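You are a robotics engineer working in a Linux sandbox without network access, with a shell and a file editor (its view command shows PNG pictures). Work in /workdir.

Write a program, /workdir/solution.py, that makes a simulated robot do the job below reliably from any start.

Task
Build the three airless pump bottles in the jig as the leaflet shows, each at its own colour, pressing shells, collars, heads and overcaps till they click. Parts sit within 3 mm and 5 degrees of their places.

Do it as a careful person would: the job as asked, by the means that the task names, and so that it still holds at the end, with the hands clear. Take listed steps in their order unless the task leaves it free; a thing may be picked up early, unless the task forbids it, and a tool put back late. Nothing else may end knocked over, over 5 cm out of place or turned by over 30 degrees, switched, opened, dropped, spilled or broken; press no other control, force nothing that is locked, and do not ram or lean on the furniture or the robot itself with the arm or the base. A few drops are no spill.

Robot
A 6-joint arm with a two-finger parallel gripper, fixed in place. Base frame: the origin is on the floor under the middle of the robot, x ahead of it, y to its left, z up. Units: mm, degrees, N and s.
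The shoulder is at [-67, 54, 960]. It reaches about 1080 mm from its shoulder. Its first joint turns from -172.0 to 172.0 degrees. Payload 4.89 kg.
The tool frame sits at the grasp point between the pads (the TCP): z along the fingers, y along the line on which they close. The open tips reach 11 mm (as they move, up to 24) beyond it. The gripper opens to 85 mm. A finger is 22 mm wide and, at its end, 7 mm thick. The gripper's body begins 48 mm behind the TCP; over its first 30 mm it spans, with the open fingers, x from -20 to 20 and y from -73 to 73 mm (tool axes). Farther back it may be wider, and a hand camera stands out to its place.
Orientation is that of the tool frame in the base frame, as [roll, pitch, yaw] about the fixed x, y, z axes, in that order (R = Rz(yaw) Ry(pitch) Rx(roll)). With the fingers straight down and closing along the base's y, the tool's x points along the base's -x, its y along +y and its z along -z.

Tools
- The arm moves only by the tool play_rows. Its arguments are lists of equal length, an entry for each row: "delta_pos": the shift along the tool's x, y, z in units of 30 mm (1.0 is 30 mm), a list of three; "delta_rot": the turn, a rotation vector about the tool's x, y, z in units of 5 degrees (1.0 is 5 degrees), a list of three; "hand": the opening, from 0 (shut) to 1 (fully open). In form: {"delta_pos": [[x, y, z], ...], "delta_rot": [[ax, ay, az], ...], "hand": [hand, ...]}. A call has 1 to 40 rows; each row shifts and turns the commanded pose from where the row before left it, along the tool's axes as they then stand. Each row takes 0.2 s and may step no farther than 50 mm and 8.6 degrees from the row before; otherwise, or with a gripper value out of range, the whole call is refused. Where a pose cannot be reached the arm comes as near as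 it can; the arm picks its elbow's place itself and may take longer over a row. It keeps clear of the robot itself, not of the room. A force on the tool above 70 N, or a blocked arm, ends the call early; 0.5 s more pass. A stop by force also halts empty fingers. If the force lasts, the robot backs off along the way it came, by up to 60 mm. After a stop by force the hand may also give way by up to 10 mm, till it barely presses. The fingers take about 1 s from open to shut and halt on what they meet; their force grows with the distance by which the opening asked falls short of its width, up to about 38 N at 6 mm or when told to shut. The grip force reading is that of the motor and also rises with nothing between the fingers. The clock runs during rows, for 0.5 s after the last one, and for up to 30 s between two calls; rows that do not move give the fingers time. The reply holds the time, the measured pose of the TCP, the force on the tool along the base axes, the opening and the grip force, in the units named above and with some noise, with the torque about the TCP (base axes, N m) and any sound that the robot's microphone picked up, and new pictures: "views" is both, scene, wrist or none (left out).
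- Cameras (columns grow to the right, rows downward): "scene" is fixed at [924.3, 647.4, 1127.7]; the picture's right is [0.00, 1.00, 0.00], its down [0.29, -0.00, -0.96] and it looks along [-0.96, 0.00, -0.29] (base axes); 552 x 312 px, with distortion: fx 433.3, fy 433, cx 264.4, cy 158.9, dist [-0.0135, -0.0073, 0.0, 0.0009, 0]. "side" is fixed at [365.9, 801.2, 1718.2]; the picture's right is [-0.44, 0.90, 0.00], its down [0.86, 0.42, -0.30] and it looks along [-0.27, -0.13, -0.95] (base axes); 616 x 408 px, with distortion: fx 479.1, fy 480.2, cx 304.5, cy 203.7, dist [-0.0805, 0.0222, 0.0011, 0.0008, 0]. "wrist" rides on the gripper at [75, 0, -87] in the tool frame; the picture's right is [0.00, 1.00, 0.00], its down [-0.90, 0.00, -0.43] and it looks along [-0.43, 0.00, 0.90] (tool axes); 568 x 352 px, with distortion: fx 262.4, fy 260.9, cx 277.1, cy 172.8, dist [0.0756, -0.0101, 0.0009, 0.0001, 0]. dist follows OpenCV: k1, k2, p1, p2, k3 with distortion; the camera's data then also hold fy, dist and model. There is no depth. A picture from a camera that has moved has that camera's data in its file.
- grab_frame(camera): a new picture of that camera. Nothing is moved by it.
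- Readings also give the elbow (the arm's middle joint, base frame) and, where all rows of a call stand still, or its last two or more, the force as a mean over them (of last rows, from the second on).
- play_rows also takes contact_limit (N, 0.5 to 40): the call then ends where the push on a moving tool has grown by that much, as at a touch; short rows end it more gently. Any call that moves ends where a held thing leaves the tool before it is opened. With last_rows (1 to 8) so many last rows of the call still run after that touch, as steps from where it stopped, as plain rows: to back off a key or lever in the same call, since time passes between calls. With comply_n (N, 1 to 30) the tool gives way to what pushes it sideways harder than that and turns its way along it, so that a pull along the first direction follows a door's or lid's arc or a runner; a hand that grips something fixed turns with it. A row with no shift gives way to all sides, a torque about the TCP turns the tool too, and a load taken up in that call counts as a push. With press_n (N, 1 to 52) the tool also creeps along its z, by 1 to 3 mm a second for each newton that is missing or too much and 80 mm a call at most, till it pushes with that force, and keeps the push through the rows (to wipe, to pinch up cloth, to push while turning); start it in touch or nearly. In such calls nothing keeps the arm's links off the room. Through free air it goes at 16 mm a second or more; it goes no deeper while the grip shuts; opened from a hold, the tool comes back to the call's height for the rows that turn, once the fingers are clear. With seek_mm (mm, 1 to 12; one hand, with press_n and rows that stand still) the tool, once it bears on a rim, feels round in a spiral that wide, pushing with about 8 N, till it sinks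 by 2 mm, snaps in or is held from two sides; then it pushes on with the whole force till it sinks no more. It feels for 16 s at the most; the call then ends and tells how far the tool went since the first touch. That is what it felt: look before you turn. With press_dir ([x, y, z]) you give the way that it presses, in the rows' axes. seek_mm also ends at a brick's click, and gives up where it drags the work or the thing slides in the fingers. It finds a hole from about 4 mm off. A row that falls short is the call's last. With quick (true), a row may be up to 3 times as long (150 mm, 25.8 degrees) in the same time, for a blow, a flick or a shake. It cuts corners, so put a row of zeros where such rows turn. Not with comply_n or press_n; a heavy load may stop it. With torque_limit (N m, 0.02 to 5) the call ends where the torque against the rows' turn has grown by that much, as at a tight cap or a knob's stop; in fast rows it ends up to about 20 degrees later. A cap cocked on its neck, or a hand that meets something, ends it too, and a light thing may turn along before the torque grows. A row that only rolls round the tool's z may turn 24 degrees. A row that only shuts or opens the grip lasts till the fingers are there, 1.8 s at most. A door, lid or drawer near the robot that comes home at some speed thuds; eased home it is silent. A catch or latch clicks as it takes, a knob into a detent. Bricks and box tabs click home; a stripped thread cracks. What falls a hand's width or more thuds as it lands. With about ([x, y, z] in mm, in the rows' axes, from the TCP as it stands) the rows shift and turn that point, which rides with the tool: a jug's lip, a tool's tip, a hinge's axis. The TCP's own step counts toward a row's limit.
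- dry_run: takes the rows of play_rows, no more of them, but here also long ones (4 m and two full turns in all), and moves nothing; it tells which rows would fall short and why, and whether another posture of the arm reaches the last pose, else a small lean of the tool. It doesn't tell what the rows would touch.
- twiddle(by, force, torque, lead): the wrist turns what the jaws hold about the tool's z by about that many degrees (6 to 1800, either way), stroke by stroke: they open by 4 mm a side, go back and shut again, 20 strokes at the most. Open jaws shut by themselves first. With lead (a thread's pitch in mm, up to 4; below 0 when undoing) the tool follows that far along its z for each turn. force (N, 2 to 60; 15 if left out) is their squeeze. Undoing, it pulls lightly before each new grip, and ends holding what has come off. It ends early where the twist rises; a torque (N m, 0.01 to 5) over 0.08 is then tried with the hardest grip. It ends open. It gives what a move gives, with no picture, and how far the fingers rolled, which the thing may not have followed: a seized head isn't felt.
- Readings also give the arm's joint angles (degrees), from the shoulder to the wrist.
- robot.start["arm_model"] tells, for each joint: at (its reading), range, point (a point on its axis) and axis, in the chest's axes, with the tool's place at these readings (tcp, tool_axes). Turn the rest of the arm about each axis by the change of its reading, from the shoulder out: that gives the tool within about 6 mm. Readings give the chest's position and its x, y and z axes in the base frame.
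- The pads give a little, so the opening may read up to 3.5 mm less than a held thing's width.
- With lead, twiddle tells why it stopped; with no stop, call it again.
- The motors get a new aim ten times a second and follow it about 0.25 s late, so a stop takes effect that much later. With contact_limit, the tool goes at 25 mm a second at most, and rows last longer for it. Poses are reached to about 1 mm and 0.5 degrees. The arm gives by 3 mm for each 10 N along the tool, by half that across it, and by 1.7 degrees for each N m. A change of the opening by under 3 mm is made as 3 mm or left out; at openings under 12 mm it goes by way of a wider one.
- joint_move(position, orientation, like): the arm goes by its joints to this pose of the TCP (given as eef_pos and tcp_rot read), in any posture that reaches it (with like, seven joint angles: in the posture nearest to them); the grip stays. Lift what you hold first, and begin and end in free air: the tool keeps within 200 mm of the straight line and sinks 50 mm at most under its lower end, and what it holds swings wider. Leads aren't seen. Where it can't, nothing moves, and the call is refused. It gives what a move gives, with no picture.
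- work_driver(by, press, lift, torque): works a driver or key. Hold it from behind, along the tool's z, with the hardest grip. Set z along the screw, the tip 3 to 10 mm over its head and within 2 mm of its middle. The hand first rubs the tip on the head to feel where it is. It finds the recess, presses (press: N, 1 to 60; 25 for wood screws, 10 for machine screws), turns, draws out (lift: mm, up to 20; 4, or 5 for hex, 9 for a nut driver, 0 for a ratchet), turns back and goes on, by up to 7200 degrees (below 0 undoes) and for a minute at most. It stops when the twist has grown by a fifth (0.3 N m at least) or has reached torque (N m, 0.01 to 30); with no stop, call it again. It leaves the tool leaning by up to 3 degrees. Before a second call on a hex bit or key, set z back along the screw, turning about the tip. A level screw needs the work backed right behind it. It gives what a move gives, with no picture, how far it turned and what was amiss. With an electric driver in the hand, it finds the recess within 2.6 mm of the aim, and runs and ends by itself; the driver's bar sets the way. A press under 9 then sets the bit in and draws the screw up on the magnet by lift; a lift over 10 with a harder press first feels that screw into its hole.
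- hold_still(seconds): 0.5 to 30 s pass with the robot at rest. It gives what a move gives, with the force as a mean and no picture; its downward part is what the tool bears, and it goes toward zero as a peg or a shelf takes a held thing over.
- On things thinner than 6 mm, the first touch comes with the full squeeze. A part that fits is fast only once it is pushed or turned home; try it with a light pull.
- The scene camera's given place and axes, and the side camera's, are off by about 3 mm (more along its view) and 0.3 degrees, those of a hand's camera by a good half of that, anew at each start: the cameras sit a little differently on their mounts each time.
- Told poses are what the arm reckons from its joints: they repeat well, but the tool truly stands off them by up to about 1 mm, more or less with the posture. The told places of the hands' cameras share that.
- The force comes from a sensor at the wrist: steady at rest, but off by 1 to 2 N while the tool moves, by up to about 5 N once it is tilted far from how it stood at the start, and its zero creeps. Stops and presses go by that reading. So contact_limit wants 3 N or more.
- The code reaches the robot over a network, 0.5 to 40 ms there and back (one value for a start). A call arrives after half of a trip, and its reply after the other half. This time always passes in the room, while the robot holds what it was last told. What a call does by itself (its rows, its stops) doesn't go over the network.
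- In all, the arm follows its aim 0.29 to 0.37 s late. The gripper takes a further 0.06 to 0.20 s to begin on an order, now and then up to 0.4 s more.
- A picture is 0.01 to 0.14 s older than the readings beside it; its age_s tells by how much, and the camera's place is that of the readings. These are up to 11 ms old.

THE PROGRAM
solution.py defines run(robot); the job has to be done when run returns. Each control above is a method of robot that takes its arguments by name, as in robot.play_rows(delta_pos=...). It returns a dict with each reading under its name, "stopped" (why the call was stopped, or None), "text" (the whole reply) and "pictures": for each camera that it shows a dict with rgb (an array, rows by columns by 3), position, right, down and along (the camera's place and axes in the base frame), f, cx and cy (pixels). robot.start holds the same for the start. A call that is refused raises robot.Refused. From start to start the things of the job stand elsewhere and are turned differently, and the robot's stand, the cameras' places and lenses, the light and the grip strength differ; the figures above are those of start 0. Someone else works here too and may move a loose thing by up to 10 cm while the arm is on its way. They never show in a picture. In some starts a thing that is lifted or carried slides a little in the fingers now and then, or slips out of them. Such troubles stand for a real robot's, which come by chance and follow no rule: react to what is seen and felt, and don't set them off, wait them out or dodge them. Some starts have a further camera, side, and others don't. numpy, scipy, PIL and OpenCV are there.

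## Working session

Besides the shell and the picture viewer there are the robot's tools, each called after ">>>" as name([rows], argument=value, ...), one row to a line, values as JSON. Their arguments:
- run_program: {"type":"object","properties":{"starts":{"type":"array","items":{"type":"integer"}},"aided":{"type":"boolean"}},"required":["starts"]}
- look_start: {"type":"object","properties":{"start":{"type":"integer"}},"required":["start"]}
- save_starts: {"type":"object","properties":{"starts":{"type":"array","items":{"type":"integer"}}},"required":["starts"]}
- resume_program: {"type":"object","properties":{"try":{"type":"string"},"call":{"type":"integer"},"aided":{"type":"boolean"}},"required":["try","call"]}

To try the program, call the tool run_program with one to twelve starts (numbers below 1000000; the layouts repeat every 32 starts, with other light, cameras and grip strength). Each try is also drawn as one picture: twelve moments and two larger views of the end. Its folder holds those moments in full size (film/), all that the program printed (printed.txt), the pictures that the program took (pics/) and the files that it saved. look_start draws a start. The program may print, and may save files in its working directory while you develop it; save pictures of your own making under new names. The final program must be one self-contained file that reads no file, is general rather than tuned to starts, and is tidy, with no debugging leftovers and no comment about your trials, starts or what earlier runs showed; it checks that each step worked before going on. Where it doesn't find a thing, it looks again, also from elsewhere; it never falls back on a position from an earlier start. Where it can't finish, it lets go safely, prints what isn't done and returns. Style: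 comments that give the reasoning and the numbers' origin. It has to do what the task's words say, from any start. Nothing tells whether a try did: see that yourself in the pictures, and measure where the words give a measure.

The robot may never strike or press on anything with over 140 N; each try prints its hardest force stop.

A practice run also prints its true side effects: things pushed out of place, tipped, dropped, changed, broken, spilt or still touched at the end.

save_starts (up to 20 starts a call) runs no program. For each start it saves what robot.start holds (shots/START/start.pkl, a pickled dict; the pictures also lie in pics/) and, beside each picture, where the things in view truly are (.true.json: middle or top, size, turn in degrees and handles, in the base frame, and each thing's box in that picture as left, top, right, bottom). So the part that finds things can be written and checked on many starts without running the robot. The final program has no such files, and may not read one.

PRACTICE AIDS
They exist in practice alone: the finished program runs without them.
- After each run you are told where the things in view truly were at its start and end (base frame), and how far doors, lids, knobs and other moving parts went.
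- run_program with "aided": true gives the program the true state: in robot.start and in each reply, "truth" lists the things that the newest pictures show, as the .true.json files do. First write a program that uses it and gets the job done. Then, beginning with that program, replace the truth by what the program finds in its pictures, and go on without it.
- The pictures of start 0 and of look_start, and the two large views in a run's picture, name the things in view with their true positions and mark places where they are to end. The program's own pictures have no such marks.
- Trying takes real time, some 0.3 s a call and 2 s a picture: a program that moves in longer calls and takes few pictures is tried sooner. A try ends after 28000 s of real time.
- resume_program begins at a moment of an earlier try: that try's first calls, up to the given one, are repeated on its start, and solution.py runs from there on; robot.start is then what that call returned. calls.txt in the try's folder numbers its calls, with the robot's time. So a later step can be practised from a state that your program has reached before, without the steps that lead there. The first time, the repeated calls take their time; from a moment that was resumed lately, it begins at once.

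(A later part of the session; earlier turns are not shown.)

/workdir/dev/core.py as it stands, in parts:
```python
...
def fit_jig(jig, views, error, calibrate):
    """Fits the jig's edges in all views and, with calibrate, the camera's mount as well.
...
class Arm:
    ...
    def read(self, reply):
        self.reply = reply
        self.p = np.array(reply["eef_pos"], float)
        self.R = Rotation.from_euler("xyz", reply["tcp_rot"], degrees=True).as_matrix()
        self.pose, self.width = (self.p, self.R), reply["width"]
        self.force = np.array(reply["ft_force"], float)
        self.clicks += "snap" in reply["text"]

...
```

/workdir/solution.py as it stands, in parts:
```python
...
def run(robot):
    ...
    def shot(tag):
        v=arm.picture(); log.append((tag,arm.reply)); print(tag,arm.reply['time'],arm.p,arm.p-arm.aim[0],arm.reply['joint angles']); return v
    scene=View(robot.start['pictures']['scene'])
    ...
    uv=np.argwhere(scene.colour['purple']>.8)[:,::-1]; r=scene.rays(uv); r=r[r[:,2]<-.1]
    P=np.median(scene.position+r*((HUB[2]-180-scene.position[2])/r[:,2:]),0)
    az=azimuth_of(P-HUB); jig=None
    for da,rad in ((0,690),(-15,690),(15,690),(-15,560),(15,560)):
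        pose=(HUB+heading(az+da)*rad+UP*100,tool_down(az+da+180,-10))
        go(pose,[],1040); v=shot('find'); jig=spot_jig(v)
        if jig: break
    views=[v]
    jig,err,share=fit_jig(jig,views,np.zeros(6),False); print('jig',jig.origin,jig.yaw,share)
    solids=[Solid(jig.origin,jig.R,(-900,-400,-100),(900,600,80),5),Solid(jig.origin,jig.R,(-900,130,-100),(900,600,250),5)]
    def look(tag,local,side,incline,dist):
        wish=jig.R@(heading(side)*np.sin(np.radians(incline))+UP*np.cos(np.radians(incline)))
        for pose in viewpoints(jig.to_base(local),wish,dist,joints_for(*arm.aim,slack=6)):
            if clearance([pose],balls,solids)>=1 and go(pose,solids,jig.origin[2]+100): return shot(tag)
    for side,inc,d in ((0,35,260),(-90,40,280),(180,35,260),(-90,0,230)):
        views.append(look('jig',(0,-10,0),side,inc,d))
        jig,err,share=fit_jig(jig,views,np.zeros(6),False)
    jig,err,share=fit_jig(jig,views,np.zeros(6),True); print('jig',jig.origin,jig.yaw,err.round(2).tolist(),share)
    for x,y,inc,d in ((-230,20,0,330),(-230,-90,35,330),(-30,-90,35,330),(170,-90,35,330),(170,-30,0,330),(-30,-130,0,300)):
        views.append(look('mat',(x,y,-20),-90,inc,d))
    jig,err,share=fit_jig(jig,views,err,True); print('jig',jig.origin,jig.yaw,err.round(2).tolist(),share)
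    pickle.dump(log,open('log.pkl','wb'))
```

View /workdir/v/a.png

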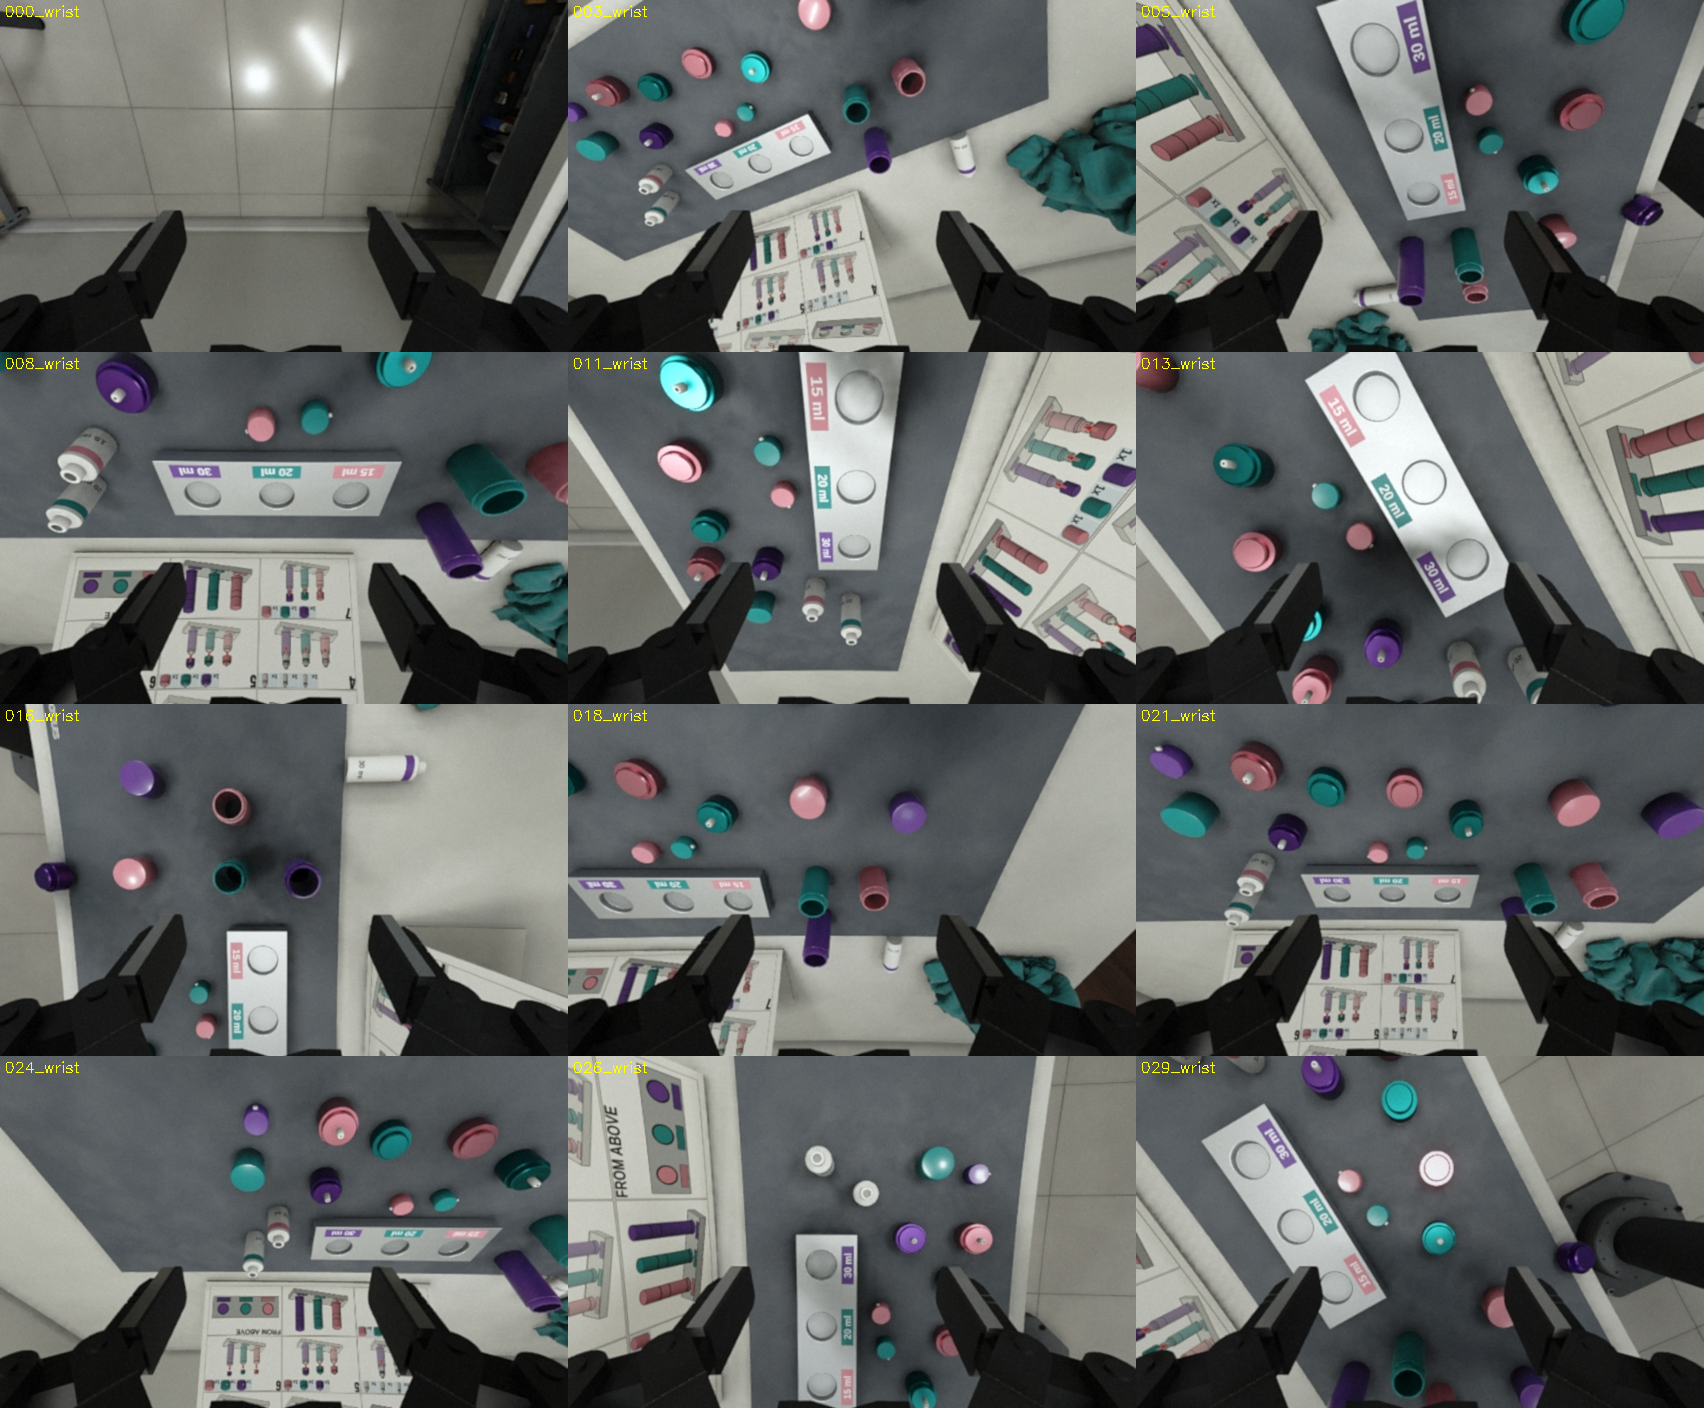

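```bash
cd /workdir; python3 - <<'E'
s=open('solution.py').read()
a=s.index("    for x,y,inc,d in ((-230,20"); b=s.index("    jig,err,share=fit_jig(jig,views,err,True)")
s=s[:a]+'''    for x,y,side,inc,d in ((-290,-70,180,15,340),(-110,-70,180,20,340),(70,-70,180,25,340),(250,-70,180,30,340),(200,-140,-90,30,360),(-30,-140,-90,30,360),(-260,-140,-90,30,360),(-230,20,0,30,340)):
        views.append(look('mat',(x,y,-20),side,inc,d))
'''+s[b:]
s=s.replace("print(tag,arm.reply['time'],arm.p,arm.p-arm.aim[0],arm.reply['joint angles']); ","").replace("; print('jig',jig.origin,jig.yaw,share)","").replace("jig,err,share=fit_jig(jig,views,np.zeros(6),True); print('jig',jig.origin,jig.yaw,err.round(2).tolist(),share)","jig,err,share=fit_jig(jig,views,np.zeros(6),True)")
s=s.replace("print('jig',jig.origin,jig.yaw,err.round(2).tolist(),share)","print(jig.origin,len(views))")
open('solution.py','w').write(s)
E
tail -12 solution.py
```

```text
    def look(tag,local,side,incline,dist):
        wish=jig.R@(heading(side)*np.sin(np.radians(incline))+UP*np.cos(np.radians(incline)))
        for pose in viewpoints(jig.to_base(local),wish,dist,joints_for(*arm.aim,slack=6)):
            if clearance([pose],balls,solids)>=1 and go(pose,solids,jig.origin[2]+100): return shot(tag)
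    for side,inc,d in ((0,35,260),(-90,40,280),(180,35,260),(-90,0,230)):
        views.append(look('jig',(0,-10,0),side,inc,d))
        jig,err,share=fit_jig(jig,views,np.zeros(6),False)
    jig,err,share=fit_jig(jig,views,np.zeros(6),True)
    for x,y,side,inc,d in ((-290,-70,180,15,340),(-110,-70,180,20,340),(70,-70,180,25,340),(250,-70,180,30,340),(200,-140,-90,30,360),(-30,-140,-90,30,360),(-260,-140,-90,30,360),(-230,20,0,30,340)):
        views.append(look('mat',(x,y,-20),side,inc,d))
    jig,err,share=fit_jig(jig,views,err,True); print(jig.origin,len(views))
    pickle.dump(log,open('log.pkl','wb'))
```

>>> run_program(starts=[34,48,57,59,43,33,36,41,52,61], aided=true)

```text
start 34: the program ran to its end; ended at 51 s after 28 calls; force stops 0; side effects: none; picture: runs/013_start34/film.png
truly, at the start (base frame, mm): pink bottle foot middle [108.0, 599.0, 759.0], turned -65.0 degrees; short refill middle [114.0, 879.0, 776.0], turned 143.0 degrees; teal bottle foot middle [167.0, 687.0, 759.0], turned -58.0 degrees; medium refill middle [172.0, 865.0, 782.0], turned -86.0 degrees; purple bottle foot middle [121.0, 479.0, 757.0], turned 16.0 degrees; long refill middle [-8.0, 462.0, 792.0], turned -150.0 degrees; pink outer shell middle [-128.0, 556.0, 766.0], turned 154.0 degrees; pink pump collar middle [257.0, 682.0, 767.0], turned 179.0 degrees; pink pump head middle [120.0, 724.0, 756.0], turned 112.0 degrees; pink overcap middle [4.0, 559.0, 763.0], turned 177.0 degrees; teal outer shell middle [-74.0, 590.0, 780.0], turned 45.0 degrees; teal pump collar middle [32.0, 621.0, 767.0], turned 160.0 degrees; teal pump head middle [125.0, 656.0, 756.0], turned -157.0 degrees; teal overcap middle [268.0, 808.0, 763.0], turned 26.0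 degrees; purple outer shell middle [-147.0, 621.0, 766.0], turned -37.0 degrees; purple pump collar middle [194.0, 752.0, 767.0], turned 45.0 degrees
truly, at the end (base frame, mm): pink bottle foot middle [108.0, 599.0, 759.0], turned -65.0 degrees; short refill middle [114.0, 879.0, 776.0], turned 143.0 degrees; teal bottle foot middle [167.0, 687.0, 759.0], turned -58.0 degrees; medium refill middle [172.0, 865.0, 782.0], turned -86.0 degrees; purple bottle foot middle [121.0, 479.0, 757.0], turned 16.0 degrees; long refill middle [-8.0, 462.0, 792.0], turned -150.0 degrees; pink outer shell middle [-128.0, 556.0, 766.0], turned 154.0 degrees; pink pump collar middle [257.0, 682.0, 767.0], turned 179.0 degrees; pink pump head middle [120.0, 724.0, 756.0], turned 112.0 degrees; pink overcap middle [4.0, 559.0, 763.0], turned 177.0 degrees; teal outer shell middle [-74.0, 590.0, 780.0], turned 45.0 degrees; teal pump collar middle [32.0, 621.0, 767.0], turned 160.0 degrees; teal pump head middle [125.0, 656.0, 756.0], turned -157.0 degrees; teal overcap middle [268.0, 808.0, 763.0], turned 26.0 degrees; purple outer shell middle [-147.0, 621.0, 766.0], turned -37.0 degrees; purple pump collar middle [194.0, 752.0, 767.0], turned 45.0 degrees
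[ 37.1 747.2 768.5] 13

start 48: the program ran to its end; ended at 49 s after 26 calls; force stops 0; side effects: none; picture: runs/013_start48/film.png
truly, at the start (base frame, mm): pink bottle foot middle [767.0, 107.0, 759.0], turned 84.0 degrees; short refill middle [690.0, 114.0, 776.0], turned 178.0 degrees; teal bottle foot middle [819.0, 177.0, 759.0], turned 11.0 degrees; medium refill middle [820.0, 243.0, 782.0], turned 161.0 degrees; purple bottle foot middle [501.0, 430.0, 756.0], turned -153.0 degrees; long refill middle [839.0, 626.0, 792.0], turned -119.0 degrees; pink outer shell middle [708.0, 634.0, 766.0], turned -5.0 degrees; pink pump collar middle [553.0, 197.0, 767.0], turned -82.0 degrees; pink pump head middle [652.0, 242.0, 756.0], turned -159.0 degrees; pink overcap middle [660.0, 458.0, 763.0], turned -112.0 degrees; teal outer shell middle [720.0, 485.0, 780.0], turned -90.0 degrees; teal pump collar middle [650.0, 385.0, 767.0], turned -48.0 degrees; teal pump head middle [644.0, 333.0, 756.0], turned -90.0 degrees; teal overcap middle [621.0, 71.0, 763.0], turned -75.0 degrees; purple outer shell middle [820.0, 526.0, 766.0], turned -12.0 degrees; purple pump collar middle [644.0, 181.0, 767.0], turned -90.0 degrees
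truly, at the end (base frame, mm): pink bottle foot middle [767.0, 107.0, 759.0], turned 84.0 degrees; short refill middle [690.0, 114.0, 776.0], turned 178.0 degrees; teal bottle foot middle [819.0, 177.0, 759.0], turned 11.0 degrees; medium refill middle [820.0, 243.0, 782.0], turned 161.0 degrees; purple bottle foot middle [501.0, 430.0, 756.0], turned -153.0 degrees; long refill middle [839.0, 626.0, 792.0], turned -119.0 degrees; pink outer shell middle [708.0, 634.0, 766.0], turned -5.0 degrees; pink pump collar middle [553.0, 197.0, 767.0], turned -82.0 degrees; pink pump head middle [652.0, 242.0, 756.0], turned -159.0 degrees; pink overcap middle [660.0, 458.0, 763.0], turned -112.0 degrees; teal outer shell middle [720.0, 485.0, 780.0], turned -90.0 degrees; teal pump collar middle [650.0, 385.0, 767.0], turned -48.0 degrees; teal pump head middle [644.0, 333.0, 756.0], turned -90.0 degrees; teal overcap middle [621.0, 71.0, 763.0], turned -75.0 degrees; purple outer shell middle [820.0, 526.0, 766.0], turned -12.0 degrees; purple pump collar middle [644.0, 181.0, 767.0], turned -90.0 degrees
[752.  295.4 768. ] 13

start 57: the program ran to its end; ended at 50 s after 26 calls; force stops 0; side effects: none; picture: runs/013_start57/film.png
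truly, at the start (base frame, mm): pink bottle foot middle [534.0, 539.0, 759.0], turned 37.0 degrees; short refill middle [723.0, 650.0, 776.0], turned 159.0 degrees; teal bottle foot middle [612.0, 539.0, 759.0], turned 114.0 degrees; medium refill middle [757.0, 700.0, 782.0], turned -53.0 degrees; purple bottle foot middle [370.0, 451.0, 756.0], turned 112.0 degrees; long refill middle [244.0, 844.0, 753.0], turned 0.0 degrees; pink outer shell middle [289.0, 670.0, 774.0], turned 0.0 degrees; pink pump collar middle [669.0, 518.0, 767.0], turned 0.0 degrees; pink pump head middle [569.0, 627.0, 756.0], turned 107.0 degrees; pink overcap middle [364.0, 552.0, 763.0], turned 63.0 degrees; teal outer shell middle [365.0, 670.0, 780.0], turned 0.0 degrees; teal pump collar middle [467.0, 574.0, 767.0], turned 130.0 degrees; teal pump head middle [522.0, 620.0, 756.0], turned -73.0 degrees; teal overcap middle [756.0, 570.0, 763.0], turned 114.0 degrees; purple outer shell middle [365.0, 746.0, 790.0], turned 0.0 degrees; purple pump collar middle [669.0, 594.0, 767.0], turned 0.0 degrees
truly, at the end (base frame, mm): pink bottle foot middle [534.0, 539.0, 759.0], turned 37.0 degrees; short refill middle [723.0, 650.0, 776.0], turned 159.0 degrees; teal bottle foot middle [612.0, 539.0, 759.0], turned 114.0 degrees; medium refill middle [757.0, 700.0, 782.0], turned -53.0 degrees; purple bottle foot middle [370.0, 451.0, 756.0], turned 112.0 degrees; long refill middle [244.0, 844.0, 753.0], turned 0.0 degrees; pink outer shell middle [289.0, 670.0, 774.0], turned 0.0 degrees; pink pump collar middle [669.0, 518.0, 767.0], turned 0.0 degrees; pink pump head middle [569.0, 627.0, 756.0], turned 107.0 degrees; pink overcap middle [364.0, 552.0, 763.0], turned 63.0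 degrees; teal outer shell middle [365.0, 670.0, 780.0], turned 0.0 degrees; teal pump collar middle [467.0, 574.0, 767.0], turned 130.0 degrees; teal pump head middle [522.0, 620.0, 756.0], turned -73.0 degrees; teal overcap middle [756.0, 570.0, 763.0], turned 114.0 degrees; purple outer shell middle [365.0, 746.0, 790.0], turned 0.0 degrees; purple pump collar middle [669.0, 594.0, 767.0], turned 0.0 degrees
[556.1 701.1 768.9] 13

start 59: the program ran to its end; ended at 51 s after 26 calls; force stops 0; side effects: none; picture: runs/013_start59/film.png
truly, at the start (base frame, mm): pink bottle foot middle [141.0, 661.0, 759.0], turned 45.0 degrees; short refill middle [190.0, 887.0, 776.0], turned 132.0 degrees; teal bottle foot middle [187.0, 729.0, 759.0], turned 10.0 degrees; medium refill middle [-5.0, 859.0, 782.0], turned -116.0 degrees; purple bottle foot middle [208.0, 638.0, 757.0], turned 93.0 degrees; long refill middle [-254.0, 716.0, 784.0], turned -90.0 degrees; pink outer shell middle [-140.0, 616.0, 766.0], turned -76.0 degrees; pink pump collar middle [268.0, 757.0, 767.0], turned -124.0 degrees; pink pump head middle [141.0, 769.0, 756.0], turned 45.0 degrees; pink overcap middle [7.0, 595.0, 763.0], turned -174.0 degrees; teal outer shell middle [-108.0, 664.0, 766.0], turned 44.0 degrees; teal pump collar middle [33.0, 661.0, 767.0], turned 45.0 degrees; teal pump head middle [83.0, 732.0, 756.0], turned -156.0 degrees; teal overcap middle [280.0, 873.0, 763.0], turned 161.0 degrees; purple outer shell middle [-128.0, 715.0, 790.0], turned 45.0 degrees; purple pump collar middle [155.0, 822.0, 767.0], turned -27.0 degrees
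truly, at the end (base frame, mm): pink bottle foot middle [141.0, 661.0, 759.0], turned 45.0 degrees; short refill middle [190.0, 887.0, 776.0], turned 132.0 degrees; teal bottle foot middle [187.0, 729.0, 759.0], turned 10.0 degrees; medium refill middle [-5.0, 859.0, 782.0], turned -116.0 degrees; purple bottle foot middle [208.0, 638.0, 757.0], turned 93.0 degrees; long refill middle [-254.0, 716.0, 784.0], turned -90.0 degrees; pink outer shell middle [-140.0, 616.0, 766.0], turned -76.0 degrees; pink pump collar middle [268.0, 757.0, 767.0], turned -124.0 degrees; pink pump head middle [141.0, 769.0, 756.0], turned 45.0 degrees; pink overcap middle [7.0, 595.0, 763.0], turned -174.0 degrees; teal outer shell middle [-108.0, 664.0, 766.0], turned 44.0 degrees; teal pump collar middle [33.0, 661.0, 767.0], turned 45.0 degrees; teal pump head middle [83.0, 732.0, 756.0], turned -156.0 degrees; teal overcap middle [280.0, 873.0, 763.0], turned 161.0 degrees; purple outer shell middle [-128.0, 715.0, 790.0], turned 45.0 degrees; purple pump collar middle [155.0, 822.0, 767.0], turned -27.0 degrees
[ 37.3 817.3 767.4] 13

start 43: the program ran to its end; ended at 52 s after 28 calls; force stops 0; side effects: none; picture: runs/013_start43/film.png
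truly, at the start (base frame, mm): pink bottle foot middle [592.0, -364.0, 759.0], turned 175.0 degrees; short refill middle [681.0, -612.0, 776.0], turned -137.0 degrees; teal bottle foot middle [568.0, -443.0, 759.0], turned -90.0 degrees; medium refill middle [825.0, -460.0, 782.0], turned 69.0 degrees; purple bottle foot middle [531.0, -277.0, 759.0], turned 81.0 degrees; long refill middle [908.0, -72.0, 754.0], turned 93.0 degrees; pink outer shell middle [716.0, -103.0, 766.0], turned 92.0 degrees; pink pump collar middle [568.0, -519.0, 767.0], turned -90.0 degrees; pink pump head middle [629.0, -465.0, 756.0], turned 8.0 degrees; pink overcap middle [606.0, -224.0, 763.0], turned -170.0 degrees; teal outer shell middle [739.0, -220.0, 766.0], turned 97.0 degrees; teal pump collar middle [644.0, -291.0, 767.0], turned -90.0 degrees; teal pump head middle [678.0, -371.0, 756.0], turned 125.0 degrees; teal overcap middle [626.0, -619.0, 763.0], turned -17.0 degrees; purple outer shell middle [796.0, -215.0, 790.0], turned -90.0 degrees; purple pump collar middle [644.0, -519.0, 767.0], turned -90.0 degrees
truly, at the end (base frame, mm): pink bottle foot middle [592.0, -364.0, 759.0], turned 175.0 degrees; short refill middle [681.0, -612.0, 776.0], turned -137.0 degrees; teal bottle foot middle [568.0, -443.0, 759.0], turned -90.0 degrees; medium refill middle [825.0, -460.0, 782.0], turned 69.0 degrees; purple bottle foot middle [531.0, -277.0, 759.0], turned 81.0 degrees; long refill middle [908.0, -72.0, 754.0], turned 93.0 degrees; pink outer shell middle [716.0, -103.0, 766.0], turned 92.0 degrees; pink pump collar middle [568.0, -519.0, 767.0], turned -90.0 degrees; pink pump head middle [629.0, -465.0, 756.0], turned 8.0 degrees; pink overcap middle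 [606.0, -224.0, 763.0], turned -170.0 degrees; teal outer shell middle [739.0, -220.0, 766.0], turned 97.0 degrees; teal pump collar middle [644.0, -291.0, 767.0], turned -90.0 degrees; teal pump head middle [678.0, -371.0, 756.0], turned 125.0 degrees; teal overcap middle [626.0, -619.0, 763.0], turned -17.0 degrees; purple outer shell middle [796.0, -215.0, 790.0], turned -90.0 degrees; purple pump collar middle [644.0, -519.0, 767.0], turned -90.0 degrees
[ 752.2 -404.9  767.7] 13

start 33: the program ran to its end; ended at 53 s after 28 calls; force stops 0; side effects: none; picture: runs/013_start33/film.png
truly, at the start (base frame, mm): pink bottle foot middle [522.0, -297.0, 759.0], turned -141.0 degrees; short refill middle [474.0, -552.0, 776.0], turned -12.0 degrees; teal bottle foot middle [651.0, -509.0, 759.0], turned 138.0 degrees; medium refill middle [496.0, -630.0, 782.0], turned -135.0 degrees; purple bottle foot middle [607.0, -139.0, 759.0], turned 150.0 degrees; long refill middle [838.0, -212.0, 792.0], turned -2.0 degrees; pink outer shell middle [755.0, -253.0, 766.0], turned -17.0 degrees; pink pump collar middle [388.0, -415.0, 767.0], turned -135.0 degrees; pink pump head middle [460.0, -414.0, 756.0], turned -179.0 degrees; pink overcap middle [657.0, -254.0, 763.0], turned -135.0 degrees; teal outer shell middle [687.0, -308.0, 766.0], turned 60.0 degrees; teal pump collar middle [579.0, -248.0, 767.0], turned -53.0 degrees; teal pump head middle [550.0, -393.0, 756.0], turned -20.0 degrees; teal overcap middle [388.0, -523.0, 763.0], turned -135.0 degrees; purple outer shell middle [801.0, -323.0, 766.0], turned -73.0 degrees; purple pump collar middle [442.0, -469.0, 767.0], turned -135.0 degrees
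truly, at the end (base frame, mm): pink bottle foot middle [522.0, -297.0, 759.0], turned -141.0 degrees; short refill middle [474.0, -552.0, 776.0], turned -12.0 degrees; teal bottle foot middle [651.0, -509.0, 759.0], turned 138.0 degrees; medium refill middle [496.0, -630.0, 782.0], turned -135.0 degrees; purple bottle foot middle [607.0, -139.0, 759.0], turned 150.0 degrees; long refill middle [838.0, -212.0, 792.0], turned -2.0 degrees; pink outer shell middle [755.0, -253.0, 766.0], turned -17.0 degrees; pink pump collar middle [388.0, -415.0, 767.0], turned -135.0 degrees; pink pump head middle [460.0, -414.0, 756.0], turned -179.0 degrees; pink overcap middle [657.0, -254.0, 763.0], turned -135.0 degrees; teal outer shell middle [687.0, -308.0, 766.0], turned 60.0 degrees; teal pump collar middle [579.0, -248.0, 767.0], turned -53.0 degrees; teal pump head middle [550.0, -393.0, 756.0], turned -20.0 degrees; teal overcap middle [388.0, -523.0, 763.0], turned -135.0 degrees; purple outer shell middle [801.0, -323.0, 766.0], turned -73.0 degrees; purple pump collar middle [442.0, -469.0, 767.0], turned -135.0 degrees
[ 599.3 -465.   768.5] 13

start 36: the program ran to its end; ended at 53 s after 26 calls; force stops 0; side effects: none; picture: runs/013_start36/film.png
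truly, at the start (base frame, mm): pink bottle foot middle [223.0, 652.0, 759.0], turned 36.0 degrees; short refill middle [90.0, 900.0, 776.0], turned 0.0 degrees; teal bottle foot middle [265.0, 715.0, 759.0], turned 45.0 degrees; medium refill middle [176.0, 978.0, 782.0], turned -90.0 degrees; purple bottle foot middle [181.0, 563.0, 759.0], turned -136.0 degrees; long refill middle [-25.0, 496.0, 792.0], turned 170.0 degrees; pink outer shell middle [-100.0, 583.0, 766.0], turned 87.0 degrees; pink pump collar middle [319.0, 769.0, 767.0], turned 45.0 degrees; pink pump head middle [211.0, 769.0, 756.0], turned 45.0 degrees; pink overcap middle [70.0, 631.0, 763.0], turned 17.0 degrees; teal outer shell middle [21.0, 674.0, 766.0], turned 67.0 degrees; teal pump collar middle [121.0, 667.0, 767.0], turned -135.0 degrees; teal pump head middle [188.0, 727.0, 756.0], turned 144.0 degrees; teal overcap middle [319.0, 876.0, 763.0], turned 45.0 degrees; purple outer shell middle [-89.0, 713.0, 766.0], turned 61.0 degrees; purple pump collar middle [258.0, 798.0, 767.0], turned -27.0 degrees
truly, at the end (base frame, mm): pink bottle foot middle [223.0, 652.0, 759.0], turned 36.0 degrees; short refill middle [90.0, 900.0, 776.0], turned 0.0 degrees; teal bottle foot middle [265.0, 715.0, 759.0], turned 45.0 degrees; medium refill middle [176.0, 978.0, 782.0], turned -90.0 degrees; purple bottle foot middle [181.0, 563.0, 759.0], turned -136.0 degrees; long refill middle [-25.0, 496.0, 792.0], turned 170.0 degrees; pink outer shell middle [-100.0, 583.0, 766.0], turned 87.0 degrees; pink pump collar middle [319.0, 769.0, 767.0], turned 45.0 degrees; pink pump head middle [211.0, 769.0, 756.0], turned 45.0 degrees; pink overcap middle [70.0, 631.0, 763.0], turned 17.0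 degrees; teal outer shell middle [21.0, 674.0, 766.0], turned 67.0 degrees; teal pump collar middle [121.0, 667.0, 767.0], turned -135.0 degrees; teal pump head middle [188.0, 727.0, 756.0], turned 144.0 degrees; teal overcap middle [319.0, 876.0, 763.0], turned 45.0 degrees; purple outer shell middle [-89.0, 713.0, 766.0], turned 61.0 degrees; purple pump collar middle [258.0, 798.0, 767.0], turned -27.0 degrees
[109.1 818.3 767.9] 13

start 41: the program ran to its end; ended at 53 s after 28 calls; force stops 0; side effects: none; picture: runs/013_start41/film.png
truly, at the start (base frame, mm): pink bottle foot middle [506.0, 299.0, 759.0], turned -76.0 degrees; short refill middle [777.0, 491.0, 776.0], turned -44.0 degrees; teal bottle foot middle [576.0, 346.0, 759.0], turned -86.0 degrees; medium refill middle [710.0, 581.0, 782.0], turned 39.0 degrees; purple bottle foot middle [230.0, 319.0, 759.0], turned 31.0 degrees; long refill middle [371.0, 333.0, 792.0], turned 58.0 degrees; pink outer shell middle [208.0, 449.0, 766.0], turned -164.0 degrees; pink pump collar middle [652.0, 328.0, 767.0], turned 124.0 degrees; pink pump head middle [591.0, 427.0, 756.0], turned 42.0 degrees; pink overcap middle [342.0, 423.0, 763.0], turned 83.0 degrees; teal outer shell middle [388.0, 489.0, 766.0], turned 28.0 degrees; teal pump collar middle [407.0, 419.0, 767.0], turned 153.0 degrees; teal pump head middle [510.0, 404.0, 756.0], turned 2.0 degrees; teal overcap middle [739.0, 411.0, 763.0], turned -141.0 degrees; purple outer shell middle [310.0, 530.0, 766.0], turned 48.0 degrees; purple pump collar middle [654.0, 410.0, 767.0], turned -16.0 degrees
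truly, at the end (base frame, mm): pink bottle foot middle [506.0, 299.0, 759.0], turned -76.0 degrees; short refill middle [777.0, 491.0, 776.0], turned -44.0 degrees; teal bottle foot middle [576.0, 346.0, 759.0], turned -86.0 degrees; medium refill middle [710.0, 581.0, 782.0], turned 39.0 degrees; purple bottle foot middle [230.0, 319.0, 759.0], turned 31.0 degrees; long refill middle [371.0, 333.0, 792.0], turned 58.0 degrees; pink outer shell middle [208.0, 449.0, 766.0], turned -164.0 degrees; pink pump collar middle [652.0, 328.0, 767.0], turned 124.0 degrees; pink pump head middle [591.0, 427.0, 756.0], turned 42.0 degrees; pink overcap middle [342.0, 423.0, 763.0], turned 83.0 degrees; teal outer shell middle [388.0, 489.0, 766.0], turned 28.0 degrees; teal pump collar middle [407.0, 419.0, 767.0], turned 153.0 degrees; teal pump head middle [510.0, 404.0, 756.0], turned 2.0 degrees; teal overcap middle [739.0, 411.0, 763.0], turned -141.0 degrees; purple outer shell middle [310.0, 530.0, 766.0], turned 48.0 degrees; purple pump collar middle [654.0, 410.0, 767.0], turned -16.0 degrees
[555.1 501.6 767.6] 13

start 52: the program ran to its end; ended at 51 s after 26 calls; force stops 0; side effects: none; picture: runs/013_start52/film.png
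truly, at the start (base frame, mm): pink bottle foot middle [247.0, 697.0, 759.0], turned 45.0 degrees; short refill middle [232.0, 978.0, 776.0], turned 135.0 degrees; teal bottle foot middle [300.0, 750.0, 759.0], turned 45.0 degrees; medium refill middle [88.0, 916.0, 782.0], turned 77.0 degrees; purple bottle foot middle [335.0, 706.0, 759.0], turned -134.0 degrees; long refill middle [-27.0, 602.0, 792.0], turned 133.0 degrees; pink outer shell middle [-106.0, 627.0, 766.0], turned -111.0 degrees; pink pump collar middle [352.0, 816.0, 767.0], turned 34.0 degrees; pink pump head middle [247.0, 804.0, 756.0], turned 45.0 degrees; pink overcap middle [109.0, 621.0, 763.0], turned 174.0 degrees; teal outer shell middle [32.0, 697.0, 780.0], turned 45.0 degrees; teal pump collar middle [125.0, 705.0, 767.0], turned -160.0 degrees; teal pump head middle [175.0, 776.0, 756.0], turned 37.0 degrees; teal overcap middle [317.0, 949.0, 763.0], turned -132.0 degrees; purple outer shell middle [-31.0, 768.0, 766.0], turned -140.0 degrees; purple pump collar middle [289.0, 856.0, 767.0], turned 99.0 degrees
truly, at the end (base frame, mm): pink bottle foot middle [247.0, 697.0, 759.0], turned 45.0 degrees; short refill middle [232.0, 978.0, 776.0], turned 135.0 degrees; teal bottle foot middle [300.0, 750.0, 759.0], turned 45.0 degrees; medium refill middle [88.0, 916.0, 782.0], turned 77.0 degrees; purple bottle foot middle [335.0, 706.0, 759.0], turned -134.0 degrees; long refill middle [-27.0, 602.0, 792.0], turned 133.0 degrees; pink outer shell middle [-106.0, 627.0, 766.0], turned -111.0 degrees; pink pump collar middle [352.0, 816.0, 767.0], turned 34.0 degrees; pink pump head middle [247.0, 804.0, 756.0], turned 45.0 degrees; pink overcap middle [109.0, 621.0, 763.0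], turned 174.0 degrees; teal outer shell middle [32.0, 697.0, 780.0], turned 45.0 degrees; teal pump collar middle [125.0, 705.0, 767.0], turned -160.0 degrees; teal pump head middle [175.0, 776.0, 756.0], turned 37.0 degrees; teal overcap middle [317.0, 949.0, 763.0], turned -132.0 degrees; purple outer shell middle [-31.0, 768.0, 766.0], turned -140.0 degrees; purple pump collar middle [289.0, 856.0, 767.0], turned 99.0 degrees
[143.6 853.4 767.8] 13

start 61: the program ran to its end; ended at 49 s after 26 calls; force stops 0; side effects: none; picture: runs/013_start61/film.png
truly, at the start (base frame, mm): pink bottle foot middle [517.0, 518.0, 759.0], turned 0.0 degrees; short refill middle [571.0, 767.0, 776.0], turned 30.0 degrees; teal bottle foot middle [575.0, 524.0, 759.0], turned 126.0 degrees; medium refill middle [768.0, 739.0, 782.0], turned -49.0 degrees; purple bottle foot middle [364.0, 480.0, 759.0], turned -56.0 degrees; long refill middle [226.0, 677.0, 792.0], turned -85.0 degrees; pink outer shell middle [310.0, 742.0, 766.0], turned 5.0 degrees; pink pump collar middle [673.0, 504.0, 767.0], turned 131.0 degrees; pink pump head middle [593.0, 594.0, 756.0], turned 0.0 degrees; pink overcap middle [330.0, 620.0, 763.0], turned 86.0 degrees; teal outer shell middle [369.0, 691.0, 766.0], turned 54.0 degrees; teal pump collar middle [467.0, 578.0, 767.0], turned -106.0 degrees; teal pump head middle [533.0, 625.0, 756.0], turned -29.0 degrees; teal overcap middle [751.0, 623.0, 763.0], turned 79.0 degrees; purple outer shell middle [367.0, 763.0, 766.0], turned 170.0 degrees; purple pump collar middle [665.0, 583.0, 767.0], turned 170.0 degrees
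truly, at the end (base frame, mm): pink bottle foot middle [517.0, 518.0, 759.0], turned 0.0 degrees; short refill middle [571.0, 767.0, 776.0], turned 30.0 degrees; teal bottle foot middle [575.0, 524.0, 759.0], turned 126.0 degrees; medium refill middle [768.0, 739.0, 782.0], turned -49.0 degrees; purple bottle foot middle [364.0, 480.0, 759.0], turned -56.0 degrees; long refill middle [226.0, 677.0, 792.0], turned -85.0 degrees; pink outer shell middle [310.0, 742.0, 766.0], turned 5.0 degrees; pink pump collar middle [673.0, 504.0, 767.0], turned 131.0 degrees; pink pump head middle [593.0, 594.0, 756.0], turned 0.0 degrees; pink overcap middle [330.0, 620.0, 763.0], turned 86.0 degrees; teal outer shell middle [369.0, 691.0, 766.0], turned 54.0 degrees; teal pump collar middle [467.0, 578.0, 767.0], turned -106.0 degrees; teal pump head middle [533.0, 625.0, 756.0], turned -29.0 degrees; teal overcap middle [751.0, 623.0, 763.0], turned 79.0 degrees; purple outer shell middle [367.0, 763.0, 766.0], turned 170.0 degrees; purple pump collar middle [665.0, 583.0, 767.0], turned 170.0 degrees
[556.3 700.7 769.7] 13
```

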